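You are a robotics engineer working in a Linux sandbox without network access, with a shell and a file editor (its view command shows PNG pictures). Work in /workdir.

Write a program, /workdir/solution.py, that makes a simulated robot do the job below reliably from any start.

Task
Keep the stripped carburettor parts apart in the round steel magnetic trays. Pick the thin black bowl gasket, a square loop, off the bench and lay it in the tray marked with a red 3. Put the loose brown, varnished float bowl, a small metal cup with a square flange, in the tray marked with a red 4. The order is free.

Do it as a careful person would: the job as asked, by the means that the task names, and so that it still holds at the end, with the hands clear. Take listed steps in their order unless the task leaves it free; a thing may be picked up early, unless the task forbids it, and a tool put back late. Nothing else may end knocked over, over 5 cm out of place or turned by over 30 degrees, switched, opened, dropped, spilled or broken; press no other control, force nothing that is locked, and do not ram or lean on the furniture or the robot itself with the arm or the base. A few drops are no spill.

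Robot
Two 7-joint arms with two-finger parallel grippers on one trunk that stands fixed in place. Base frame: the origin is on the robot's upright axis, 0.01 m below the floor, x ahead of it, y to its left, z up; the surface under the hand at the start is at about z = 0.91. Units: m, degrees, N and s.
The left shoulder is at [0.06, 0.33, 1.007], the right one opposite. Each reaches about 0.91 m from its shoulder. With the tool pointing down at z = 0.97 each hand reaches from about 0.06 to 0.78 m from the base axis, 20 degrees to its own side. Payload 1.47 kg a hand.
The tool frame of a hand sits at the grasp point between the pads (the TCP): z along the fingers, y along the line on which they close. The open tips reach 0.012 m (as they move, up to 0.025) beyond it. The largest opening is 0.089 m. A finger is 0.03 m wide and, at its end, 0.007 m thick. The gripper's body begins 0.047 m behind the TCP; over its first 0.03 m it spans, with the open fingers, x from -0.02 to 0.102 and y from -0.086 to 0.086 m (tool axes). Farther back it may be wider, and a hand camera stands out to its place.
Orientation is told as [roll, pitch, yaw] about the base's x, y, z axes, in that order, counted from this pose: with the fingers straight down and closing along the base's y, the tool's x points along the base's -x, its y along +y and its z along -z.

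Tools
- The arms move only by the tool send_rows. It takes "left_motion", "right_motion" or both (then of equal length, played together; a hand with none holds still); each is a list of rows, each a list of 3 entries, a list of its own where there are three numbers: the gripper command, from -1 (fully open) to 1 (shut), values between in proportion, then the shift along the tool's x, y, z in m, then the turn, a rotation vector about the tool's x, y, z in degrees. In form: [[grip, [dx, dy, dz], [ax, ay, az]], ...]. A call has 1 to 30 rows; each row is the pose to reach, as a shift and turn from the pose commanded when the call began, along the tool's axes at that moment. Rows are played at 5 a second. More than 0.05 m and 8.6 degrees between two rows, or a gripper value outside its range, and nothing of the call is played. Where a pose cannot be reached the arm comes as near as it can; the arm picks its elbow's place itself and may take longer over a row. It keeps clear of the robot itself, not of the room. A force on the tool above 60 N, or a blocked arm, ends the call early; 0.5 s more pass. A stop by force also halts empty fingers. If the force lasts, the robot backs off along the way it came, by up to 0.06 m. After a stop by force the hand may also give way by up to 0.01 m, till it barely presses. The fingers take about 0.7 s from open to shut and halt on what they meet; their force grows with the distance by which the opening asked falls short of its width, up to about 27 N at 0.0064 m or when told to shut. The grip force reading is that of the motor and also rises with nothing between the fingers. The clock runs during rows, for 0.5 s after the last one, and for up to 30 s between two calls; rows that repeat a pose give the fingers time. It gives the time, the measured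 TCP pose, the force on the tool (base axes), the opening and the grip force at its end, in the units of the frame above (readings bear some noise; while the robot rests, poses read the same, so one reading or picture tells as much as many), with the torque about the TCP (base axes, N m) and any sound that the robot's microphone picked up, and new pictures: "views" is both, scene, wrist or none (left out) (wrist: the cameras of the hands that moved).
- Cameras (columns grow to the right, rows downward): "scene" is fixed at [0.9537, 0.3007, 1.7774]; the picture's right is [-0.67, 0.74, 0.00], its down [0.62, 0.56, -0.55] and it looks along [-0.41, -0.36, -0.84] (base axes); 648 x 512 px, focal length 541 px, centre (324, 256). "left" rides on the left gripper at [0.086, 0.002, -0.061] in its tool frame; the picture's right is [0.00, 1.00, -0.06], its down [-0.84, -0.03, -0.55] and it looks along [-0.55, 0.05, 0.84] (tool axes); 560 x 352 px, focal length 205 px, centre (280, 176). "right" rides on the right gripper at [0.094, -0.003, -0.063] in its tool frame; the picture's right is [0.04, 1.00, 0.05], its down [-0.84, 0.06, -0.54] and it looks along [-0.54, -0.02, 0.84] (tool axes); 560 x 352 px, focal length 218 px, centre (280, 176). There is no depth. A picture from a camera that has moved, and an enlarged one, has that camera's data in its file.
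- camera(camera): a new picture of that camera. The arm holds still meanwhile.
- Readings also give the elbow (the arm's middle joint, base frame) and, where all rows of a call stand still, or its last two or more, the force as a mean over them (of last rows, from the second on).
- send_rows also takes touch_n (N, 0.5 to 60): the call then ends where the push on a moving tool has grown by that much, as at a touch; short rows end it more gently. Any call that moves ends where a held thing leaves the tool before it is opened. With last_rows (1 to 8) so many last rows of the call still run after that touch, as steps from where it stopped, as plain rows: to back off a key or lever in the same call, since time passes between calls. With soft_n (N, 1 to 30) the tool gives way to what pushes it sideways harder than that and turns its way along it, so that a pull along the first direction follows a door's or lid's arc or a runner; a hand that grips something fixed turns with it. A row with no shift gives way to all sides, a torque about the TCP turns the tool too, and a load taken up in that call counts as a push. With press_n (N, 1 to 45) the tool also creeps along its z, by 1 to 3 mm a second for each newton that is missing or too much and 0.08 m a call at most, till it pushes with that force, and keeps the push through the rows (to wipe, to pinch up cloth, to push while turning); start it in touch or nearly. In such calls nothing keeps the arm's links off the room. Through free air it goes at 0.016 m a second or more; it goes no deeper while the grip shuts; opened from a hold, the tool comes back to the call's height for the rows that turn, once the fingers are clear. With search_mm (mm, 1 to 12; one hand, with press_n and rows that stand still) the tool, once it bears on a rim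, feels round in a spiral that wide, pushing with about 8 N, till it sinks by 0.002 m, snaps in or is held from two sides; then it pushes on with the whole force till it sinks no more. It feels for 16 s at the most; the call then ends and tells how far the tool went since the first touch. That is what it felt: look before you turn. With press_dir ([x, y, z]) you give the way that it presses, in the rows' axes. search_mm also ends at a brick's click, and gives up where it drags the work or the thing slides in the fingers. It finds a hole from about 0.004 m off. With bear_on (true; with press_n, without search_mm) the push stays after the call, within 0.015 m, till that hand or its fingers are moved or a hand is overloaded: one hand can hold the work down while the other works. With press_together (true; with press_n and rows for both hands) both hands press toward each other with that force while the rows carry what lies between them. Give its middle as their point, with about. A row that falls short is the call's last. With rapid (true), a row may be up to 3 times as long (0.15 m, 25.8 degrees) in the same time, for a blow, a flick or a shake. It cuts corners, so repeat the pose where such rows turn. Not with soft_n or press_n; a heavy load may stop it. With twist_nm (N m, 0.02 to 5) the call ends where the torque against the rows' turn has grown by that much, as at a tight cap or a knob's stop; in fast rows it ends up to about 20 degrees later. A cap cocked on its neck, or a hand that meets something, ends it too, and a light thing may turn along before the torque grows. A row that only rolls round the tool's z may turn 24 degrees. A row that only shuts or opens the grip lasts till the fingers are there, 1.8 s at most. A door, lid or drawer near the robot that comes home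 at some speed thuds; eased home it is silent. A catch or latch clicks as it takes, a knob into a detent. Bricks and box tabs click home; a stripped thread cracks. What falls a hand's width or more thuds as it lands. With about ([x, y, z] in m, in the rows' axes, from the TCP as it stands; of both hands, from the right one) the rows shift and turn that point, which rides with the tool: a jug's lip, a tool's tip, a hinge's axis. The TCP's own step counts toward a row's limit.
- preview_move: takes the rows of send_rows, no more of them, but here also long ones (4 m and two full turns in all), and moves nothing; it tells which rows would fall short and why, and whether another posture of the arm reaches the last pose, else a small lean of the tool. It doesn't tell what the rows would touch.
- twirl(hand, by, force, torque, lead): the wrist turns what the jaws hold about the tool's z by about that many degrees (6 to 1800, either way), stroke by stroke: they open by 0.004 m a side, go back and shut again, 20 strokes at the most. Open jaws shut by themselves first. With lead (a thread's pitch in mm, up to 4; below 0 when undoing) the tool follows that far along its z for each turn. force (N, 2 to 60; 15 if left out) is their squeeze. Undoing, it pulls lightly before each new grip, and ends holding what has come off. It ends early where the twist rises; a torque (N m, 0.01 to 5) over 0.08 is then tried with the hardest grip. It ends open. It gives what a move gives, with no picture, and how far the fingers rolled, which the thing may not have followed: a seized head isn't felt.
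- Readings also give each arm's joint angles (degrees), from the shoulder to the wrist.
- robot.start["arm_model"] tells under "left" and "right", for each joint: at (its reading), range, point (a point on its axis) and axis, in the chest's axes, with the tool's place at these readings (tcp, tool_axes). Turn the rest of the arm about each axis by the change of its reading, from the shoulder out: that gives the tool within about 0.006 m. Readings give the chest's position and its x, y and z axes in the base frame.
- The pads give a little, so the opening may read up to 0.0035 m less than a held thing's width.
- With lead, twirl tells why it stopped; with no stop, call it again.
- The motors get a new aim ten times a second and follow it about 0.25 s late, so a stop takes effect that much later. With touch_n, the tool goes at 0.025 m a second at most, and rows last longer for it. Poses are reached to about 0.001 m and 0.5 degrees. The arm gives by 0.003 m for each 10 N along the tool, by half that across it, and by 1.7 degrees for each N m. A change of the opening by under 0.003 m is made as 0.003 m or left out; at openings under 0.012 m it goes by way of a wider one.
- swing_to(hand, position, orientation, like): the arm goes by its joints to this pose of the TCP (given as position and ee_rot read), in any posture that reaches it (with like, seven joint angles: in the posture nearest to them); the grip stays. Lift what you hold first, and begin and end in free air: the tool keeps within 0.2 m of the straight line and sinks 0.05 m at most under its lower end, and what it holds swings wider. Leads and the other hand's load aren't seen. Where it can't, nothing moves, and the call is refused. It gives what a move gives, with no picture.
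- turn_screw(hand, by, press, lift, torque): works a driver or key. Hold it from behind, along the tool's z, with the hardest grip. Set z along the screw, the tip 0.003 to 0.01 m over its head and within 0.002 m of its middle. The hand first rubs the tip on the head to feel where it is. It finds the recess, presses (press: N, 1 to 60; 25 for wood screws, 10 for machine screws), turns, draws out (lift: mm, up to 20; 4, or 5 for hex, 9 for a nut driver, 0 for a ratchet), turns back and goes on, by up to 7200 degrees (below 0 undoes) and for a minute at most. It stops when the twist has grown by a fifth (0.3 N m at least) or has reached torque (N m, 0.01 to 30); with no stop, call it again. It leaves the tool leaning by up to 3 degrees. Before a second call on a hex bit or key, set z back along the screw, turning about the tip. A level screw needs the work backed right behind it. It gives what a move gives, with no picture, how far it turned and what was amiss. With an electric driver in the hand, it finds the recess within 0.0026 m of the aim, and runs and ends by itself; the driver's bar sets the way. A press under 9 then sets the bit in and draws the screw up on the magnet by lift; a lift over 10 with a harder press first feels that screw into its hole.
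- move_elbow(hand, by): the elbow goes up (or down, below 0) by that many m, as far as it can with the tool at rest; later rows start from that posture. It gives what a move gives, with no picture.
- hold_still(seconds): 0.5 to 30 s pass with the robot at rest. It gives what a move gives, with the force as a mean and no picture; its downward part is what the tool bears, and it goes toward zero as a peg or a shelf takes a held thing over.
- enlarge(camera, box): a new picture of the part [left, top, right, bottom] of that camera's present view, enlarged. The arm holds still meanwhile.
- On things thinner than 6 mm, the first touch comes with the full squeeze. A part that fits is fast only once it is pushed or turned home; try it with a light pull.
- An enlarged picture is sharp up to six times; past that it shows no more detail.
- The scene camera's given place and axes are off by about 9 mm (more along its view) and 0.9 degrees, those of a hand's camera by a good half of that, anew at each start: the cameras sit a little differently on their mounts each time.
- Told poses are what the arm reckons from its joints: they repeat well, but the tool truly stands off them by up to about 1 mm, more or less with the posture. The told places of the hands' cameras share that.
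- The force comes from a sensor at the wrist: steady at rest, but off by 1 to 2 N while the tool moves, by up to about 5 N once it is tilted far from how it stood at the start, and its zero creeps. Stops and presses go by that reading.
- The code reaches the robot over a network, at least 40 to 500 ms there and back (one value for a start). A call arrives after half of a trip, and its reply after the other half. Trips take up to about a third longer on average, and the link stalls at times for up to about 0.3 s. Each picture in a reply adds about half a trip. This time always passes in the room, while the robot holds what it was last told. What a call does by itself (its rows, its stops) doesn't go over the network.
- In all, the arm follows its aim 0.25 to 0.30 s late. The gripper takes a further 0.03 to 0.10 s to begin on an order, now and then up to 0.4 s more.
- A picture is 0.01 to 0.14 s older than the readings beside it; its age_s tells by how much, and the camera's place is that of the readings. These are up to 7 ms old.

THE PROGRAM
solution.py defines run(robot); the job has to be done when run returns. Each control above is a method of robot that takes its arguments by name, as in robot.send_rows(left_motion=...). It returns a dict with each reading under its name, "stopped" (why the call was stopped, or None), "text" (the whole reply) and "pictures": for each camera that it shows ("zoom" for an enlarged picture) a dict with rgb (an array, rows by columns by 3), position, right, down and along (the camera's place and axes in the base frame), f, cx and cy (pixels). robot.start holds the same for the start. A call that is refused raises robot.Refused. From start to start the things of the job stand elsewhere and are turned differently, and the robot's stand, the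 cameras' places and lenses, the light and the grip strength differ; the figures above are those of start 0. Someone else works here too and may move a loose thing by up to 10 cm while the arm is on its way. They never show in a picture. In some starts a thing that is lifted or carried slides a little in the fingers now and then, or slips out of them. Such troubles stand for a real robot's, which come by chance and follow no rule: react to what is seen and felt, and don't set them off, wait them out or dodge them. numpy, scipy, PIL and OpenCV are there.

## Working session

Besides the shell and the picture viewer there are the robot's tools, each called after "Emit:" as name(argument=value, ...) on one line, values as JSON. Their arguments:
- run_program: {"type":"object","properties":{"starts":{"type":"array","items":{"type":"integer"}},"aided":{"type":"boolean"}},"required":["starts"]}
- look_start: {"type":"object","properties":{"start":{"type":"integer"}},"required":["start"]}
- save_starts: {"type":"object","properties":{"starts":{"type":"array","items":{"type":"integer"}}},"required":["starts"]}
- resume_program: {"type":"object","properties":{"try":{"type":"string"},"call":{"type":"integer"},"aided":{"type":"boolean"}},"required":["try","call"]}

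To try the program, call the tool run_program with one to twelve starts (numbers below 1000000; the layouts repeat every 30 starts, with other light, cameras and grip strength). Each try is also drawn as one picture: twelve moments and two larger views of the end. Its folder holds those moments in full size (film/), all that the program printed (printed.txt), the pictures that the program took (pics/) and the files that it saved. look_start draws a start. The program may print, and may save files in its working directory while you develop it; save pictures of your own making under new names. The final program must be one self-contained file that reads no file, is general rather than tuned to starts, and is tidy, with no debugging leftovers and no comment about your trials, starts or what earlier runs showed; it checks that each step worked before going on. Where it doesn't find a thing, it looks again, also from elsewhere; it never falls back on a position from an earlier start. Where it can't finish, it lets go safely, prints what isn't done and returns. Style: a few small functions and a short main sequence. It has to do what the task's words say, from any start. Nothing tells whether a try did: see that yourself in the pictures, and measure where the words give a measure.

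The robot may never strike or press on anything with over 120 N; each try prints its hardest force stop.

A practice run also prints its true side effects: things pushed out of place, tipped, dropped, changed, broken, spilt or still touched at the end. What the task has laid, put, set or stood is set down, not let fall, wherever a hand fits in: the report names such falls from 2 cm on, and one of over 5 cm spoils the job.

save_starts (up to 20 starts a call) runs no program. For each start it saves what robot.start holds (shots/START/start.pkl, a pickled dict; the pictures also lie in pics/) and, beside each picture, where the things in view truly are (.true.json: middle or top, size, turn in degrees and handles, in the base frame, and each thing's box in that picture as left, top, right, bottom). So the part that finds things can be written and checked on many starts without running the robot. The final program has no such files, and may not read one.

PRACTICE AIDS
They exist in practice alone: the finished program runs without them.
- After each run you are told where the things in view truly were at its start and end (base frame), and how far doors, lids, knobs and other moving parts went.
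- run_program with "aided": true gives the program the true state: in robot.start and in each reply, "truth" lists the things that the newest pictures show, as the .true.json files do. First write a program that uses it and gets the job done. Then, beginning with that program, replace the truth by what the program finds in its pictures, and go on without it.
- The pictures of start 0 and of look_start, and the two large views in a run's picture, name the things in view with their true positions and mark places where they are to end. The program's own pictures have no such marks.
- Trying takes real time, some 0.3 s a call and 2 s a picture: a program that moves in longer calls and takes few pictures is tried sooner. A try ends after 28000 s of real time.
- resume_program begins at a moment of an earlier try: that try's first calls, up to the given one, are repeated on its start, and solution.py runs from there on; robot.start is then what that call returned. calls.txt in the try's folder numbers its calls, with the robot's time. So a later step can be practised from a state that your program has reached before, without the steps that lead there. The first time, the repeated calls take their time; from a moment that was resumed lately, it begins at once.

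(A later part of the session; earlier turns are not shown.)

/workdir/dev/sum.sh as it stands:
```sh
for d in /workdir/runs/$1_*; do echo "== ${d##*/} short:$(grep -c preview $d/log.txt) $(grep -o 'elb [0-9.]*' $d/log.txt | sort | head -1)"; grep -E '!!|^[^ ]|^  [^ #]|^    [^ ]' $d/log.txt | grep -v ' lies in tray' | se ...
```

Emit:
run_program(starts=[360,362,363,365,366,368,382,385], aided=true)

```text
start 360: the program ran to its end; ended at 217 s after 117 calls; force stops 0; side effects: none; picture: runs/023_start360/film.png
truly, at the start (base frame, m): hardened old gasket middle [0.462, -0.174, 0.911], turned 18.0 degrees; magnetic tray 3 top [0.876, 0.096, 0.921], turned -79.0 degrees; spare float bowl middle [0.356, -0.074, 0.939], turned 97.0 degrees; magnetic tray 4 top [0.801, -0.094, 0.921], turned -77.0 degrees; choke lever middle [0.567, 0.16, 0.984], turned to -0.0 degrees (shut 0.0, open 72.0); throttle lever middle [0.616, 0.16, 1.011], turned to -0.0 degrees (shut 0.0, open 55.0); float bowl middle [0.538, 0.181, 0.927], turned -76.0 degrees; carburettor bank middle [0.597, 0.158, 0.965], turned -76.0 degrees; top cover middle [0.631, 0.205, 1.014], turned -76.0 degrees; float bowl middle [0.557, 0.109, 0.927], turned -76.0 degrees; float bowl middle [0.519, 0.254, 0.927], turned -76.0 degrees; top cover middle [0.649, 0.132, 1.014], turned -76.0 degrees; top cover middle [0.612, 0.278, 1.014], turned -76.0 degrees; float bowl middle [0.576, 0.036, 0.927], turned -76.0 degrees; top cover middle [0.668, 0.06, 1.014], turned -76.0 degrees; steel washer middle [0.528, -0.22, 0.911], turned -119.0 degrees
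truly, at the end (base frame, m): hardened old gasket middle [0.869, 0.102, 0.923], turned 89.0 degrees; magnetic tray 3 top [0.875, 0.101, 0.921], turned -80.0 degrees; spare float bowl middle [0.801, -0.094, 0.95], turned 100.0 degrees; magnetic tray 4 top [0.801, -0.094, 0.921], turned -77.0 degrees; top cover middle [0.612, 0.278, 1.014], turned -76.0 degrees; float bowl middle [0.519, 0.254, 0.927], turned -76.0 degrees; steel washer middle [0.524, -0.27, 0.911], turned -51.0 degrees; top cover middle [0.631, 0.205, 1.014], turned -76.0 degrees; choke lever middle [0.567, 0.16, 0.984], turned to -0.0 degrees (shut 0.0, open 72.0); throttle lever middle [0.616, 0.16, 1.011], turned to -0.0 degrees (shut 0.0, open 55.0); steel washer middle [0.528, -0.22, 0.911], turned -119.0 degrees; float bowl middle [0.538, 0.181, 0.927], turned -76.0 degrees; jet spanner middle [0.623, -0.38, 0.912], turned 3.0 degrees; steel washer middle [0.613, -0.303, 0.911], turned -67.0 degrees; carburettor bank middle [0.597, 0.158, 0.965], turned -76.0 degrees; top cover middle [0.649, 0.132, 1.014], turned -76.0 degrees
truly, parts that move: choke lever turns from 0 (shut) to 72 (open) degrees: -0 at the start, -0 to -0 on the way, -0 at the end; throttle lever turns from 0 (shut) to 55 (open) degrees: -0 at the start, -0 to -0 on the way, -0 at the end

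start 362: the program ran to its end; ended at 249 s after 132 calls; force stops 0; side effects: none; picture: runs/023_start362/film.png
truly, at the start (base frame, m): hardened old gasket middle [0.287, 0.008, 0.902], turned -139.0 degrees; magnetic tray 3 top [0.842, -0.032, 0.913], turned 93.0 degrees; spare float bowl middle [0.436, -0.223, 0.93], turned 146.0 degrees; magnetic tray 4 top [0.749, -0.199, 0.913], turned -175.0 degrees; steel washer middle [0.467, -0.297, 0.902], turned -79.0 degrees; steel washer middle [0.43, -0.349, 0.902], turned -139.0 degrees; steel washer middle [0.539, -0.271, 0.902], turned -87.0 degrees; choke lever middle [0.542, 0.083, 0.975], turned to -0.0 degrees (shut 0.0, open 72.0); throttle lever middle [0.59, 0.075, 1.003], turned to -0.0 degrees (shut 0.0, open 55.0); float bowl middle [0.531, -0.042, 0.919], turned -84.0 degrees; carburettor bank middle [0.571, 0.075, 0.956], turned -84.0 degrees; float bowl middle [0.516, 0.108, 0.919], turned -84.0 degrees; top cover middle [0.611, 0.117, 1.005], turned -84.0 degrees; float bowl middle [0.524, 0.033, 0.919], turned -84.0 degrees; top cover middle [0.619, 0.042, 1.005], turned -84.0 degrees; top cover middle [0.626, -0.032, 1.005], turned -84.0 degrees
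truly, at the end (base frame, m): hardened old gasket middle [0.847, -0.03, 0.914], turned 127.0 degrees; magnetic tray 3 top [0.843, -0.032, 0.913], turned 94.0 degrees; spare float bowl middle [0.747, -0.2, 0.942], turned 141.0 degrees; magnetic tray 4 top [0.749, -0.199, 0.913], turned -175.0 degrees; steel washer middle [0.43, -0.349, 0.902], turned -139.0 degrees; steel washer middle [0.467, -0.297, 0.902], turned -79.0 degrees; top cover middle [0.604, 0.192, 1.005], turned -84.0 degrees; jet spanner middle [0.499, -0.458, 0.903], turned 42.0 degrees; steel washer middle [0.539, -0.271, 0.902], turned -87.0 degrees; float bowl middle [0.509, 0.183, 0.919], turned -84.0 degrees; top cover middle [0.611, 0.117, 1.005], turned -84.0 degrees; brass brush middle [0.566, -0.52, 0.913], turned 10.0 degrees; choke lever middle [0.542, 0.083, 0.975], turned to -0.0 degrees (shut 0.0, open 72.0); throttle lever middle [0.59, 0.075, 1.003], turned to -0.0 degrees (shut 0.0, open 55.0); float bowl middle [0.516, 0.108, 0.919], turned -84.0 degrees; cross-head screwdriver middle [0.738, -0.342, 0.914], turned -178.0 degrees
truly, parts that move: choke lever turns from 0 (shut) to 72 (open) degrees: -0 at the start, -0 to -0 on the way, -0 at the end; throttle lever turns from 0 (shut) to 55 (open) degrees: -0 at the start, -0 to -0 on the way, -0 at the end; fourth drain screw turns from 0 (shut) to 360 (open) degrees: 0 at the start, 0 to 0 on the way, 0 at the end; third drain screw turns from 0 (shut) to 360 (open) degrees: 0 at the start, 0 to 0 on the way, 0 at the end

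start 363: the program ran to its end; ended at 298 s after 148 calls; force stops 0; side effects: none; picture: runs/023_start363/film.png
truly, at the start (base frame, m): hardened old gasket middle [0.275, -0.098, 0.902], turned 35.0 degrees; magnetic tray 3 top [0.837, 0.074, 0.912], turned -78.0 degrees; spare float bowl middle [0.533, -0.104, 0.93], turned 87.0 degrees; magnetic tray 4 top [0.739, -0.107, 0.912], turned 24.0 degrees; choke lever middle [0.543, 0.188, 0.975], turned to -0.0 degrees (shut 0.0, open 72.0); throttle lever middle [0.591, 0.179, 1.002], turned to -0.0 degrees (shut 0.0, open 55.0); carburettor bank middle [0.572, 0.18, 0.956], turned -86.0 degrees; float bowl middle [0.523, 0.139, 0.918], turned -86.0 degrees; top cover middle [0.619, 0.146, 1.005], turned -86.0 degrees; float bowl middle [0.518, 0.214, 0.918], turned -86.0 degrees; top cover middle [0.613, 0.221, 1.005], turned -86.0 degrees; float bowl middle [0.529, 0.064, 0.918], turned -86.0 degrees; top cover middle [0.624, 0.071, 1.005], turned -86.0 degrees; float bowl middle [0.513, 0.289, 0.918], turned -86.0 degrees; top cover middle [0.608, 0.296, 1.005], turned -86.0 degrees; steel washer middle [0.458, -0.163, 0.902], turned -86.0 degrees
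truly, at the end (base frame, m): hardened old gasket middle [0.833, 0.07, 0.913], turned 48.0 degrees; magnetic tray 3 top [0.835, 0.072, 0.912], turned -78.0 degrees; spare float bowl middle [0.738, -0.107, 0.941], turned 92.0 degrees; magnetic tray 4 top [0.739, -0.107, 0.912], turned 24.0 degrees; top cover middle [0.608, 0.296, 1.005], turned -86.0 degrees; jet spanner middle [0.47, -0.356, 0.903], turned 5.0 degrees; float bowl middle [0.513, 0.289, 0.918], turned -86.0 degrees; top cover middle [0.613, 0.221, 1.005], turned -86.0 degrees; choke lever middle [0.543, 0.188, 0.975], turned to -0.0 degrees (shut 0.0, open 72.0); throttle lever middle [0.591, 0.179, 1.002], turned to -0.0 degrees (shut 0.0, open 55.0); steel washer middle [0.513, -0.267, 0.902], turned -135.0 degrees; brass brush middle [0.552, -0.411, 0.912], turned 8.0 degrees; float bowl middle [0.518, 0.214, 0.918], turned -86.0 degrees; carburettor bank middle [0.572, 0.18, 0.956], turned -86.0 degrees; steel washer middle [0.504, -0.204, 0.902], turned -90.0 degrees; top cover middle [0.619, 0.146, 1.005], turned -86.0 degrees
truly, parts that move: choke lever turns from 0 (shut) to 72 (open) degrees: -0 at the start, -0 to -0 on the way, -0 at the end; throttle lever turns from 0 (shut) to 55 (open) degrees: -0 at the start, -0 to -0 on the way, -0 at the end; caliper slider slides from 0 (shut) to 150 (open) mm: 60 at the start, 60 to 60 on the way, 60 at the end; fourth drain screw turns from 0 (shut) to 360 (open) degrees: 0 at the start, 0 to 0 on the way, 0 at the end; third drain screw turns from 0 (shut) to 360 (open) degrees: 0 at the start, 0 to 0 on the way, 0 at the end

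start 365: the program ran to its end; ended at 364 s after 161 calls; force stops 0; side effects: none; picture: runs/023_start365/film.png
truly, at the start (base frame, m): hardened old gasket middle [0.565, -0.12, 0.907], turned -176.0 degrees; magnetic tray 3 top [0.847, 0.005, 0.917], turned -108.0 degrees; spare float bowl middle [0.231, 0.011, 0.935], turned 80.0 degrees; magnetic tray 4 top [0.834, -0.155, 0.917], turned -95.0 degrees; choke lever middle [0.569, 0.12, 0.98], turned to -0.0 degrees (shut 0.0, open 72.0); throttle lever middle [0.617, 0.109, 1.007], turned to -0.0 degrees (shut 0.0, open 55.0); float bowl middle [0.548, 0.071, 0.923], turned -87.0 degrees; float bowl middle [0.545, 0.146, 0.923], turned -87.0 degrees; carburettor bank middle [0.598, 0.111, 0.96], turned -87.0 degrees; top cover middle [0.644, 0.076, 1.01], turned -87.0 degrees; top cover middle [0.64, 0.151, 1.01], turned -87.0 degrees; float bowl middle [0.552, -0.004, 0.923], turned -87.0 degrees; float bowl middle [0.541, 0.221, 0.923], turned -87.0 degrees; steel washer middle [0.434, -0.276, 0.907], turned -43.0 degrees; steel washer middle [0.449, -0.267, 0.907], turned -59.0 degrees; top cover middle [0.648, 0.001, 1.01], turned -87.0 degrees
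truly, at the end (base frame, m): hardened old gasket middle [0.844, 0.005, 0.918], turned -152.0 degrees; magnetic tray 3 top [0.847, 0.005, 0.917], turned -108.0 degrees; spare float bowl middle [0.832, -0.156, 0.946], turned 126.0 degrees; magnetic tray 4 top [0.833, -0.154, 0.917], turned -95.0 degrees; steel washer middle [0.434, -0.276, 0.907], turned -43.0 degrees; steel washer middle [0.449, -0.267, 0.907], turned -59.0 degrees; steel washer middle [0.487, -0.284, 0.907], turned -145.0 degrees; top cover middle [0.636, 0.226, 1.01], turned -87.0 degrees; float bowl middle [0.541, 0.221, 0.923], turned -87.0 degrees; jet spanner middle [0.579, -0.364, 0.908], turned -55.0 degrees; top cover middle [0.64, 0.151, 1.01], turned -87.0 degrees; choke lever middle [0.569, 0.12, 0.98], turned to -0.0 degrees (shut 0.0, open 72.0); float bowl middle [0.545, 0.146, 0.923], turned -87.0 degrees; throttle lever middle [0.617, 0.109, 1.007], turned to -0.0 degrees (shut 0.0, open 55.0); brass brush middle [0.644, -0.469, 0.917], turned 27.0 degrees; carburettor bank middle [0.598, 0.111, 0.96], turned -87.0 degrees
truly, parts that move: choke lever turns from 0 (shut) to 72 (open) degrees: -0 at the start, -0 to -0 on the way, -0 at the end; throttle lever turns from 0 (shut) to 55 (open) degrees: -0 at the start, -0 to -0 on the way, -0 at the end; fourth drain screw turns from 0 (shut) to 360 (open) degrees: 0 at the start, 0 to 0 on the way, 0 at the end; third drain screw turns from 0 (shut) to 360 (open) degrees: 0 at the start, 0 to 0 on the way, 0 at the end

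start 366: the program ran to its end; ended at 300 s after 151 calls; force stops 0; side effects: none; picture: runs/023_start366/film.png
truly, at the start (base frame, m): hardened old gasket middle [0.218, -0.033, 0.892], turned -115.0 degrees; magnetic tray 3 top [0.826, 0.128, 0.903], turned -88.0 degrees; spare float bowl middle [0.32, -0.136, 0.921], turned -135.0 degrees; magnetic tray 4 top [0.827, -0.026, 0.903], turned -81.0 degrees; choke lever middle [0.516, 0.19, 0.965], turned to -0.0 degrees (shut 0.0, open 72.0); throttle lever middle [0.565, 0.189, 0.993], turned to -0.0 degrees (shut 0.0, open 55.0); top cover middle [0.598, 0.161, 0.995], turned -76.0 degrees; carburettor bank middle [0.546, 0.187, 0.946], turned -76.0 degrees; top cover middle [0.58, 0.234, 0.995], turned -76.0 degrees; top cover middle [0.616, 0.088, 0.995], turned -76.0 degrees; float bowl middle [0.505, 0.138, 0.909], turned -76.0 degrees; float bowl middle [0.487, 0.211, 0.909], turned -76.0 degrees; float bowl middle [0.523, 0.065, 0.909], turned -76.0 degrees; top cover middle [0.562, 0.307, 0.995], turned -76.0 degrees; steel washer middle [0.496, -0.161, 0.892], turned -122.0 degrees; float bowl middle [0.47, 0.284, 0.909], turned -76.0 degrees
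truly, at the end (base frame, m): hardened old gasket middle [0.825, 0.13, 0.904], turned -120.0 degrees; magnetic tray 3 top [0.826, 0.128, 0.903], turned -88.0 degrees; spare float bowl middle [0.827, -0.026, 0.932], turned -123.0 degrees; magnetic tray 4 top [0.827, -0.026, 0.903], turned -81.0 degrees; top cover middle [0.562, 0.307, 0.995], turned -76.0 degrees; top cover middle [0.58, 0.234, 0.995], turned -76.0 degrees; float bowl middle [0.47, 0.284, 0.909], turned -76.0 degrees; throttle lever middle [0.565, 0.189, 0.993], turned to -0.0 degrees (shut 0.0, open 55.0); choke lever middle [0.516, 0.19, 0.965], turned to -0.0 degrees (shut 0.0, open 72.0); jet spanner middle [0.534, -0.341, 0.893], turned 47.0 degrees; carburettor bank middle [0.546, 0.187, 0.946], turned -76.0 degrees; float bowl middle [0.487, 0.211, 0.909], turned -76.0 degrees; top cover middle [0.598, 0.161, 0.995], turned -76.0 degrees; steel washer middle [0.521, -0.207, 0.892], turned -53.0 degrees; float bowl middle [0.505, 0.138, 0.909], turned -76.0 degrees; steel washer middle [0.496, -0.161, 0.892], turned -122.0 degrees
truly, parts that move: choke lever turns from 0 (shut) to 72 (open) degrees: -0 at the start, -0 to -0 on the way, -0 at the end; throttle lever turns from 0 (shut) to 55 (open) degrees: -0 at the start, -0 to -0 on the way, -0 at the end; caliper slider slides from 0 (shut) to 150 (open) mm: 60 at the start, 60 to 60 on the way, 60 at the end; third drain screw turns from 0 (shut) to 360 (open) degrees: 0 at the start, 0 to 0 on the way, 0 at the end; forcing bolt turns from 0 (shut) to 360 (open) degrees: -0 at the start, -0 to -0 on the way, -0 at the end; fourth drain screw turns from 0 (shut) to 360 (open) degrees: 0 at the start, 0 to 0 on the way, 0 at the end

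start 368: the program ran to its end; ended at 444 s after 181 calls; force stops 0; side effects: none; picture: runs/023_start368/film.png
truly, at the start (base frame, m): hardened old gasket middle [0.259, 0.164, 0.898], turned 84.0 degrees; magnetic tray 3 top [0.857, 0.029, 0.908], turned -98.0 degrees; spare float bowl middle [0.247, -0.021, 0.926], turned -175.0 degrees; magnetic tray 4 top [0.794, -0.167, 0.908], turned -143.0 degrees; choke lever middle [0.55, 0.105, 0.97], turned to -0.0 degrees (shut 0.0, open 72.0); throttle lever middle [0.6, 0.102, 0.998], turned to -0.0 degrees (shut 0.0, open 55.0); top cover middle [0.616, 0.146, 1.0], turned -79.0 degrees; top cover middle [0.602, 0.22, 1.0], turned -79.0 degrees; float bowl middle [0.523, 0.128, 0.914], turned -79.0 degrees; carburettor bank middle [0.58, 0.101, 0.951], turned -79.0 degrees; float bowl middle [0.508, 0.202, 0.914], turned -79.0 degrees; top cover middle [0.631, 0.073, 1.0], turned -79.0 degrees; float bowl middle [0.537, 0.054, 0.914], turned -79.0 degrees; steel washer middle [0.521, -0.206, 0.897], turned -51.0 degrees; top cover middle [0.646, -0.001, 1.0], turned -79.0 degrees; float bowl middle [0.552, -0.02, 0.914], turned -79.0 degrees
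truly, at the end (base frame, m): hardened old gasket middle [0.858, 0.027, 0.909], turned -4.0 degrees; magnetic tray 3 top [0.857, 0.029, 0.908], turned -98.0 degrees; spare float bowl middle [0.796, -0.166, 0.937], turned 126.0 degrees; magnetic tray 4 top [0.794, -0.167, 0.908], turned -143.0 degrees; top cover middle [0.602, 0.22, 1.0], turned -79.0 degrees; steel washer middle [0.499, -0.371, 0.897], turned -67.0 degrees; steel washer middle [0.53, -0.269, 0.897], turned -114.0 degrees; float bowl middle [0.508, 0.202, 0.914], turned -79.0 degrees; jet spanner middle [0.576, -0.378, 0.899], turned -11.0 degrees; top cover middle [0.616, 0.146, 1.0], turned -79.0 degrees; steel washer middle [0.521, -0.206, 0.897], turned -51.0 degrees; choke lever middle [0.55, 0.105, 0.97], turned to -0.0 degrees (shut 0.0, open 72.0); throttle lever middle [0.6, 0.102, 0.998], turned to -0.0 degrees (shut 0.0, open 55.0); float bowl middle [0.523, 0.128, 0.914], turned -79.0 degrees; brass brush middle [0.607, -0.505, 0.908], turned 17.0 degrees; carburettor bank middle [0.58, 0.101, 0.951], turned -79.0 degrees
truly, parts that move: choke lever turns from 0 (shut) to 72 (open) degrees: -0 at the start, -0 to -0 on the way, -0 at the end; throttle lever turns from 0 (shut) to 55 (open) degrees: -0 at the start, -0 to -0 on the way, -0 at the end; first drain screw turns from 0 (shut) to 360 (open) degrees: 0 at the start, 0 to 0 on the way, 0 at the end; second drain screw turns from 0 (shut) to 360 (open) degrees: 0 at the start, 0 to 0 on the way, 0 at the end; third drain screw turns from 0 (shut) to 360 (open) degrees: 0 at the start, 0 to 0 on the way, 0 at the end; fourth drain screw turns from 0 (shut) to 360 (open) degrees: 0 at the start, 0 to 0 on the way, 0 at the end

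start 382: the program ran to its end; ended at 262 s after 132 calls; force stops 0; side effects: none; picture: runs/023_start382/film.png
truly, at the start (base frame, m): hardened old gasket middle [0.367, -0.024, 0.905], turned 41.0 degrees; magnetic tray 3 top [0.848, 0.068, 0.915], turned -112.0 degrees; spare float bowl middle [0.54, -0.073, 0.933], turned -92.0 degrees; magnetic tray 4 top [0.815, -0.088, 0.915], turned -92.0 degrees; choke lever middle [0.554, 0.187, 0.978], turned to -0.0 degrees (shut 0.0, open 72.0); throttle lever middle [0.602, 0.176, 1.006], turned to -0.0 degrees (shut 0.0, open 55.0); top cover middle [0.629, 0.142, 1.008], turned -88.0 degrees; float bowl middle [0.533, 0.138, 0.921], turned -88.0 degrees; top cover middle [0.632, 0.067, 1.008], turned -88.0 degrees; carburettor bank middle [0.583, 0.178, 0.959], turned -88.0 degrees; float bowl middle [0.536, 0.063, 0.921], turned -88.0 degrees; top cover middle [0.626, 0.217, 1.008], turned -88.0 degrees; float bowl middle [0.53, 0.214, 0.921], turned -88.0 degrees; steel washer middle [0.429, -0.271, 0.905], turned -69.0 degrees; cover screw middle [0.625, 0.274, 1.001], turned -88.0 degrees; top cover middle [0.623, 0.293, 1.008], turned -88.0 degrees
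truly, at the end (base frame, m): hardened old gasket middle [0.849, 0.065, 0.917], turned 54.0 degrees; magnetic tray 3 top [0.848, 0.068, 0.915], turned -112.0 degrees; spare float bowl middle [0.814, -0.086, 0.945], turned -129.0 degrees; magnetic tray 4 top [0.815, -0.088, 0.915], turned -92.0 degrees; top cover middle [0.623, 0.293, 1.008], turned -88.0 degrees; cover screw middle [0.624, 0.312, 1.001], turned -88.0 degrees; cover screw middle [0.625, 0.274, 1.001], turned -88.0 degrees; float bowl middle [0.527, 0.289, 0.921], turned -88.0 degrees; steel washer middle [0.429, -0.271, 0.905], turned -69.0 degrees; choke lever middle [0.554, 0.187, 0.978], turned to -0.0 degrees (shut 0.0, open 72.0); jet spanner middle [0.529, -0.321, 0.906], turned -61.0 degrees; top cover middle [0.626, 0.217, 1.008], turned -88.0 degrees; throttle lever middle [0.602, 0.176, 1.006], turned to -0.0 degrees (shut 0.0, open 55.0); steel washer middle [0.538, -0.281, 0.905], turned -55.0 degrees; float bowl middle [0.53, 0.214, 0.921], turned -88.0 degrees; carburettor bank middle [0.583, 0.178, 0.959], turned -88.0 degrees
truly, parts that move: choke lever turns from 0 (shut) to 72 (open) degrees: -0 at the start, -0 to -0 on the way, -0 at the end; throttle lever turns from 0 (shut) to 55 (open) degrees: -0 at the start, -0 to -0 on the way, -0 at the end; fourth drain screw turns from 0 (shut) to 360 (open) degrees: 0 at the start, 0 to 0 on the way, 0 at the end; third drain screw turns from 0 (shut) to 360 (open) degrees: 0 at the start, 0 to 0 on the way, 0 at the end

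start 385: the program ran to its end; ended at 391 s after 206 calls; force stops 0; side effects: none; picture: runs/023_start385/film.png
truly, at the start (base frame, m): hardened old gasket middle [0.227, 0.06, 0.903], turned -31.0 degrees; magnetic tray 3 top [0.843, 0.113, 0.914], turned -72.0 degrees; spare float bowl middle [0.452, -0.169, 0.932], turned 150.0 degrees; magnetic tray 4 top [0.848, -0.041, 0.914], turned -78.0 degrees; choke lever middle [0.536, 0.174, 0.976], turned to -0.0 degrees (shut 0.0, open 72.0); throttle lever middle [0.585, 0.173, 1.004], turned to -0.0 degrees (shut 0.0, open 55.0); carburettor bank middle [0.566, 0.171, 0.957], turned -76.0 degrees; float bowl middle [0.525, 0.122, 0.92], turned -76.0 degrees; float bowl middle [0.507, 0.195, 0.92], turned -76.0 degrees; top cover middle [0.618, 0.145, 1.006], turned -76.0 degrees; top cover middle [0.6, 0.218, 1.006], turned -76.0 degrees; float bowl middle [0.543, 0.049, 0.92], turned -76.0 degrees; float bowl middle [0.49, 0.268, 0.92], turned -76.0 degrees; top cover middle [0.636, 0.072, 1.006], turned -76.0 degrees; top cover middle [0.582, 0.291, 1.006], turned -76.0 degrees; steel washer middle [0.548, -0.163, 0.903], turned -30.0 degrees
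truly, at the end (base frame, m): hardened old gasket middle [0.844, 0.112, 0.915], turned -81.0 degrees; magnetic tray 3 top [0.843, 0.113, 0.914], turned -72.0 degrees; spare float bowl middle [0.847, -0.042, 0.943], turned 118.0 degrees; magnetic tray 4 top [0.848, -0.041, 0.914], turned -78.0 degrees; top cover middle [0.582, 0.291, 1.006], turned -76.0 degrees; float bowl middle [0.49, 0.268, 0.92], turned -76.0 degrees; top cover middle [0.6, 0.218, 1.006], turned -76.0 degrees; choke lever middle [0.536, 0.174, 0.976], turned to -0.0 degrees (shut 0.0, open 72.0); throttle lever middle [0.585, 0.173, 1.004], turned to -0.0 degrees (shut 0.0, open 55.0); steel washer middle [0.514, -0.277, 0.903], turned -126.0 degrees; float bowl middle [0.507, 0.195, 0.92], turned -76.0 degrees; jet spanner middle [0.58, -0.375, 0.904], turned 4.0 degrees; carburettor bank middle [0.566, 0.171, 0.957], turned -76.0 degrees; steel washer middle [0.57, -0.292, 0.903], turned -67.0 degrees; top cover middle [0.618, 0.145, 1.006], turned -76.0 degrees; steel washer middle [0.548, -0.163, 0.903], turned -30.0 degrees
truly, parts that move: choke lever turns from 0 (shut) to 72 (open) degrees: -0 at the start, -0 to -0 on the way, -0 at the end; throttle lever turns from 0 (shut) to 55 (open) degrees: -0 at the start, -0 to -0 on the way, -0 at the end; caliper slider slides from 0 (shut) to 150 (open) mm: 60 at the start, 60 to 60 on the way, 60 at the end; fourth drain screw turns from 0 (shut) to 360 (open) degrees: 0 at the start, 0 to 0 on the way, 0 at the end; third drain screw turns from 0 (shut) to 360 (open) degrees: 0 at the start, 0 to 0 on the way, 0 at the end; first drain screw turns from 0 (shut) to 360 (open) degrees: 0 at the start, 0 to 0 on the way, 0 at the end;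 seal case lid turns from 0 (shut) to 140 (open) degrees: -0 at the start, -0 to -0 on the way, -0 at the end
```

```bash
cd /workdir/dev; bash sum.sh 023 | sed -E 's/ 1:0.* 3:/ 3:/; s/ bank.*//; s/ cpu.*//; s/ gc .*str/ str/' | cut -c1-130
```

```text
== 023_start360 short:0 elb 1.0939
SURVEY gaske:0.63,6mm,0d float:1.58,7mm,-1d 3:0.93,14mm 4:0.95,13mm
FAKED [ 0.467 -0.171] [ 0.429 -0.229]
FAKED [0.89  0.094] [0.824 0.07 ]
PLAN gasket [ 0.429 -0.229] 18 left lean 25 head -72 -43 str 0.631 maxlift 0.076
LOOK gaske:0.62,4mm,0d
PLAN gasket [ 0.463 -0.17 ] 18 left lean 30 head -72 -27 str 0.621 maxlift 0.082
LOOK gaske:0.60,2mm,0d
LOOK 3:0.77,2mm
LOOK 3:0.75,2mm
SURVEY gaske:0.62,8mm,1d float:1.63,7mm,-1d 3:0.93,5mm 4:0.95,3mm
FAKED [ 0.359 -0.068] [ 0.414 -0.144]
FAKED [ 0.804 -0.092] [ 0.768 -0.142]
PLAN bowl [ 0.414 -0.144] 96 right lean 15 head 6 7 str 0.615 maxlift 0.068
bowl: the float bowl is not where it was
SURVEY gaske:0.62,9mm,1d float:1.63,4mm,-1d 3:0.93,6mm 4:0.95,3mm
PLAN bowl [ 0.359 -0.072] 96 right lean 25 head 6 10 str 0.618 maxlift 0.068
LOOK float:0.63,2mm,-1d
LOOK 4:0.68,2mm
SURVEY gaske:0.64,7mm,1d float:1.55,19mm,2d 3:0.93,6mm 4:0.95,4mm
== 023_start362 short:0 elb 1.1351
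SURVEY gaske:0.82,3mm,1d float:1.80,2mm,-2d 3:0.91,4mm 4:0.94,3mm
FAKED [0.29  0.007] [0.21  0.045]
FAKED [ 0.841 -0.029] [ 0.77  -0.045]
PLAN gasket [0.21  0.045] 42 right lean 20 head 42 30 str 0.62 maxlift 0.099
LOOK gaske:0.79,1mm,1d
PLAN gasket [0.288 0.008] 42 right lean 20 head 42 30 str 0.62 maxlift 0.089
LOOK gaske:0.78,2mm,1d
LOOK 3:0.66,1mm
SURVEY gaske:0.71,2mm,-1d float:1.85,2mm,-2d 3:0.91,4mm 4:0.94,3mm
PLAN gasket [ 0.419 -0.023] 159 right lean 36 head 69 37 str 0.619 maxlift 0.09
LOOK gaske:0.78,0mm,-1d
LOOK 3:0.64,6mm
SURVEY gaske:0.64,0mm,-1d float:1.79,1mm,-2d 3:0.91,4mm 4:0.94,4mm
FAKED [ 0.437 -0.222] [ 0.37  -0.277]
FAKED [ 0.75  -0.203] [ 0.656 -0.184]
PLAN bowl [ 0.37  -0.277] 144 right lean 15 head 54 54 str 0.515 maxlift 0.068
LOOK float:0.60,2mm,-2d
PLAN bowl [ 0.436 -0.225] 144 right lean 15 head 54 54 str 0.515 maxlift 0.068
LOOK float:0.59,1mm,1d
LOOK 4:0.70,3mm
LOOK 4:0.53,4mm
SURVEY gaske:0.63,1mm,-1d float:1.69,7mm,-15d 3:0.91,2mm 4:0.94,3mm
== 023_start363 short:0 elb 1.142
SURVEY gaske:0.75,1mm,-2d float:1.69,1mm,-3d 3:0.92,4mm 4:0.96,2mm
FAKED [ 0.275 -0.097] [ 0.252 -0.015]
FAKED [0.833 0.072] [0.766 0.068]
PLAN gasket [ 0.252 -0.015] 33 left lean 15 head -57 -52 str 0.622 maxlift 0.09
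LOOK gaske:0.74,2mm,1d
PLAN gasket [ 0.274 -0.097] 36 left lean 15 head -54 -52 str 0.622 maxlift 0.058
LOOK gaske:0.73,2mm,1d
LOOK 3:0.76,6mm
SURVEY gaske:0.75,1mm,-1d float:1.74,1mm,-3d 3:0.92,5mm 4:0.96,2mm
PLAN gasket [ 0.435 -0.004] 39 left lean 30 head -51 -42 str 0.619 maxlift 0.09
LOOK gaske:0.72,2mm,-1d
LOOK 3:0.73,3mm
SURVEY gaske:0.79,4mm,0d float:1.70,2mm,-3d 3:0.92,2mm 4:0.96,4mm
FAKED [ 0.532 -0.102] [ 0.56  -0.188]
FAKED [ 0.735 -0.106] [ 0.653 -0.11 ]
PLAN bowl [ 0.56  -0.188] 84 right lean 30 head -6 -4 str 0.463 maxlift 0.068
bowl: the float bowl is not where it was
SURVEY gaske:0.75,3mm,0d float:1.78,3mm,3d 3:0.92,2mm 4:0.96,2mm
PLAN bowl [ 0.532 -0.101] 90 right lean 15 head 0 2 str 0.595 maxlift 0.068
LOOK float:0.53,2mm,0d
LOOK 4:0.60,2mm
SURVEY gaske:0.78,4mm,0d float:1.72,1mm,-2d 3:0.92,2mm 4:0.96,4mm
== 023_start365 short:0 elb 1.1269
SURVEY gaske:0.70,5mm,2d float:1.51,5mm,-8d 3:0.92,2mm 4:0.96,3mm
FAKED [ 0.568 -0.124] [ 0.555 -0.185]
FAKED [0.845 0.005] [0.778 0.009]
PLAN gasket [ 0.555 -0.185] 6 right lean 25 head 6 25 str 0.62 maxlift 0.058
LOOK gaske:0.50,2mm,2d
PLAN gasket [ 0.565 -0.122] 6 right lean 25 head 6 25 str 0.62 maxlift 0.064
LOOK gaske:0.49,1mm,2d
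  #35 74.7 transfer/transfer/carry r 11 1.2261 !!stopped in row 9 (right hand): the held thing left the tool; the commanded pose i
gasket: stopped in row 9 (right hand): the held thing left the tool; the commanded pose is now the measured one
SURVEY gaske:0.69,3mm,0d float:1.56,10mm,-8d 3:0.92,8mm 4:0.96,4mm
PLAN gasket [ 0.726 -0.1  ] 27 right lean 40 head 27 24 str 0.618 maxlift 0.061
LOOK gaske:0.70,3mm,0d
LOOK 3:0.71,1mm
SURVEY gaske:0.73,3mm,2d float:1.57,10mm,-2d 3:0.92,2mm 4:0.96,5mm
FAKED [0.24  0.006] [0.158 0.061]
FAKED [ 0.831 -0.159] [ 0.755 -0.202]
PLAN bowl [0.158 0.061] 78 right lean 15 head -12 -14 str 0.594 maxlift 0.068
LOOK float:0.54,3mm,-5d
PLAN bowl [0.233 0.009] 75 right lean 15 head -15 -14 str 0.594 maxlift 0.068
LOOK float:0.58,0mm,-2d
LOOK 4:0.65,4mm
SURVEY gaske:0.74,4mm,-1d float:1.80,4mm,-2d 3:0.92,7mm 4:0.96,5mm
PLAN bowl [ 0.432 -0.003] 138 right lean 30 head 48 37 str 0.616 maxlift 0.068
LOOK float:0.66,1mm,-2d
LOOK 4:0.63,1mm
SURVEY gaske:0.77,4mm,-1d float:1.56,8mm,0d 3:0.92,3mm 4:0.96,4mm
== 023_start366 short:0 elb 1.1161
SURVEY gaske:0.65,8mm,1d float:1.69,2mm,3d 3:0.89,9mm 4:0.94,4mm
FAKED [ 0.224 -0.038] [0.212 0.035]
FAKED [0.817 0.128] [0.748 0.139]
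PLAN gasket [0.212 0.035] 66 left lean 15 head -24 -16 str 0.591 maxlift 0.062
LOOK gaske:0.72,4mm,1d
PLAN gasket [ 0.222 -0.032] 66 left lean 15 head -24 -24 str 0.597 maxlift 0.063
LOOK gaske:0.73,5mm,1d
LOOK 3:0.63,1mm
SURVEY gaske:0.70,2mm,0d float:1.81,6mm,-3d 3:0.89,3mm 4:0.94,1mm
PLAN gasket [ 0.436 -0.015] 63 left lean 38 head -27 -31 str 0.582 maxlift 0.094
LOOK gaske:0.64,1mm,0d
LOOK 3:0.73,2mm
SURVEY gaske:0.71,0mm,0d float:1.59,2mm,-3d 3:0.89,4mm 4:0.94,3mm
FAKED [ 0.32  -0.134] [ 0.248 -0.199]
FAKED [ 0.824 -0.026] [ 0.811 -0.087]
PLAN bowl [ 0.248 -0.199] 222 left lean 42 head -48 -37 str 0.633 maxlift 0.068
bowl: the float bowl is not where it was
SURVEY gaske:0.66,1mm,0d float:1.77,2mm,3d 3:0.89,2mm 4:0.94,1mm
PLAN bowl [ 0.32  -0.138] 228 left lean 40 head -42 -33 str 0.624 maxlift 0.068
LOOK float:0.65,2mm,0d
LOOK 4:0.67,1mm
SURVEY gaske:0.69,1mm,0d float:1.62,2mm,-3d 3:0.89,3mm 4:0.94,5mm
== 023_start368 short:0 elb 1.109
SURVEY gaske:0.68,3mm,0d float:1.50,6mm,-5d 3:0.90,2mm 4:0.96,1mm
FAKED [0.261 0.162] [0.186 0.129]
FAKED [0.856 0.027] [0.788 0.037]
PLAN gasket [0.186 0.129] 84 right lean 25 head 84 59 str 0.643 maxlift 0.081
LOOK gaske:0.74,5mm,0d
PLAN gasket [0.255 0.166] 84 right lean 25 head 84 59 str 0.643 maxlift 0.081
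LOOK gaske:0.74,3mm,0d
LOOK 3:0.79,3mm
SURVEY gaske:0.79,1mm,-1d float:1.52,5mm,13d 3:0.90,1mm 4:0.96,2mm
PLAN gasket [ 0.436 -0.011] 51 left lean 33 head -39 -37 str 0.643 maxlift 0.086
LOOK gaske:0.82,2mm,-1d
  #70 171.7 transfer/transfer/carry l 21 1.239 !!stopped in row 10 (left hand): the held thing left the tool; the commanded pose i
gasket: stopped in row 10 (left hand): the held thing left the tool; the commanded pose is now the measured one
SURVEY gaske:0.70,3mm,0d float:1.46,4mm,1d 3:0.90,2mm 4:0.96,5mm
PLAN gasket [ 0.579 -0.196] 6 left lean 38 head 6 -5 str 0.623 maxlift 0.095
LOOK gaske:0.77,1mm,0d
LOOK 3:0.73,1mm
SURVEY gaske:0.71,4mm,1d float:1.50,4mm,7d 3:0.90,3mm 4:0.96,6mm
FAKED [ 0.244 -0.023] [0.207 0.063]
FAKED [ 0.8   -0.169] [ 0.774 -0.11 ]
PLAN bowl [0.207 0.063] 192 right lean 25 head 102 65 str 0.62 maxlift 0.068
bowl: the float bowl is not where it was
SURVEY gaske:0.69,4mm,1d float:1.55,7mm,1d 3:0.90,3mm 4:0.96,2mm
PLAN bowl [ 0.253 -0.024] 186 right lean 20 head 96 36 str 0.617 maxlift 0.068
LOOK float:0.62,1mm,1d
LOOK 4:0.55,2mm
SURVEY gaske:0.70,5mm,1d float:1.71,8mm,0d 3:0.90,2mm 4:0.96,4mm
== 023_start382 short:0 elb 1.1152
SURVEY gaske:0.80,5mm,1d float:1.81,2mm,2d 3:0.92,1mm 4:0.96,10mm
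FAKED [ 0.366 -0.019] [ 0.416 -0.1  ]
FAKED [0.847 0.068] [0.781 0.086]
PLAN gasket [ 0.416 -0.1  ] 42 left lean 20 head -48 -51 str 0.61 maxlift 0.068
LOOK gaske:0.78,1mm,1d
PLAN gasket [ 0.368 -0.024] 42 left lean 20 head -48 -51 str 0.61 maxlift 0.068
LOOK gaske:0.82,0mm,1d
LOOK 3:0.81,3mm
SURVEY gaske:0.77,1mm,-1d float:1.83,1mm,2d 3:0.92,4mm 4:0.96,5mm
PLAN gasket [0.426 0.097] 39 left lean 30 head -51 -34 str 0.63 maxlift 0.067
LOOK gaske:0.82,1mm,-1d
LOOK 3:0.70,3mm
SURVEY gaske:0.83,7mm,0d float:1.73,3mm,2d 3:0.92,4mm 4:0.96,7mm
FAKED [ 0.539 -0.07 ] [ 0.512 -0.13 ]
FAKED [ 0.818 -0.082] [ 0.759 -0.088]
PLAN bowl [ 0.512 -0.13 ] 270 right lean 15 head 0 11 str 0.62 maxlift 0.068
LOOK float:0.46,5mm,-4d
PLAN bowl [ 0.54  -0.068] 264 right lean 33 head 84 75 str 0.61 maxlift 0.068
LOOK float:0.57,2mm,-1d
LOOK 4:0.57,2mm
LOOK 4:0.58,3mm
SURVEY gaske:0.82,8mm,0d float:1.75,8mm,-3d 3:0.92,3mm 4:0.96,12mm
== 023_start385 short:0 elb 1.0998
SURVEY gaske:0.69,3mm,-2d float:1.86,2mm,0d 3:0.92,2mm 4:0.95,2mm
FAKED [0.229 0.062] [0.294 0.033]
FAKED [0.842 0.111] [0.782 0.094]
PLAN gasket [0.294 0.033] 147 left lean 20 head -33 -34 str 0.605 maxlift 0.089
LOOK gaske:0.73,2mm,1d
PLAN gasket [0.229 0.06 ] 150 left lean 15 head -30 -34 str 0.627 maxlift 0.09
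LOOK gaske:0.72,2mm,1d
LOOK 3:0.75,4mm
SURVEY gaske:0.74,3mm,1d float:1.91,2mm,0d 3:0.92,2mm 4:0.95,1mm
PLAN gasket [ 0.438 -0.011] 147 left lean 25 head -33 -32 str 0.632 maxlift 0.079
LOOK gaske:0.67,1mm,1d
  #72 137.4 transfer/transfer/carry l 18 1.2469 !!stopped in row 8 (left hand): the held thing left the tool; the commanded pose i
gasket: stopped in row 8 (left hand): the held thing left the tool; the commanded pose is now the measured one
SURVEY gaske:0.79,1mm,2d float:1.91,3mm,0d 3:0.92,4mm 4:0.95,2mm
PLAN gasket [ 0.56  -0.108] 135 left lean 25 head 45 8 str 0.636 maxlift 0.081
LOOK gaske:0.77,2mm,-1d
LOOK 3:0.76,2mm
SURVEY gaske:0.74,4mm,0d float:1.85,2mm,0d 3:0.92,1mm 4:0.95,0mm
FAKED [ 0.45 -0.17] [ 0.518 -0.146]
FAKED [ 0.848 -0.041] [ 0.787 -0.024]
PLAN bowl [ 0.518 -0.146] 150 right lean 25 head 60 31 str 0.625 maxlift 0.068
LOOK float:0.52,1mm,0d
PLAN bowl [ 0.452 -0.17 ] 150 right lean 25 head 60 31 str 0.625 maxlift 0.068
LOOK float:0.65,1mm,0d
LOOK 4:0.55,4mm
SURVEY gaske:0.73,2mm,0d float:1.83,4mm,10d 3:0.92,2mm 4:0.95,2mm
PLAN bowl [ 0.441 -0.008] 156 right lean 38 head 66 28 str 0.624 maxlift 0.068
LOOK float:0.65,0mm,-2d
PLAN bowl [ 0.445 -0.009] 144 right lean 38 head 54 28 str 0.624 maxlift 0.071
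LOOK float:0.66,1mm,1d
LOOK 4:0.69,2mm
SURVEY gaske:0.72,1mm,0d float:1.72,7mm,-4d 3:0.92,4mm 4:0.95,3mm
```

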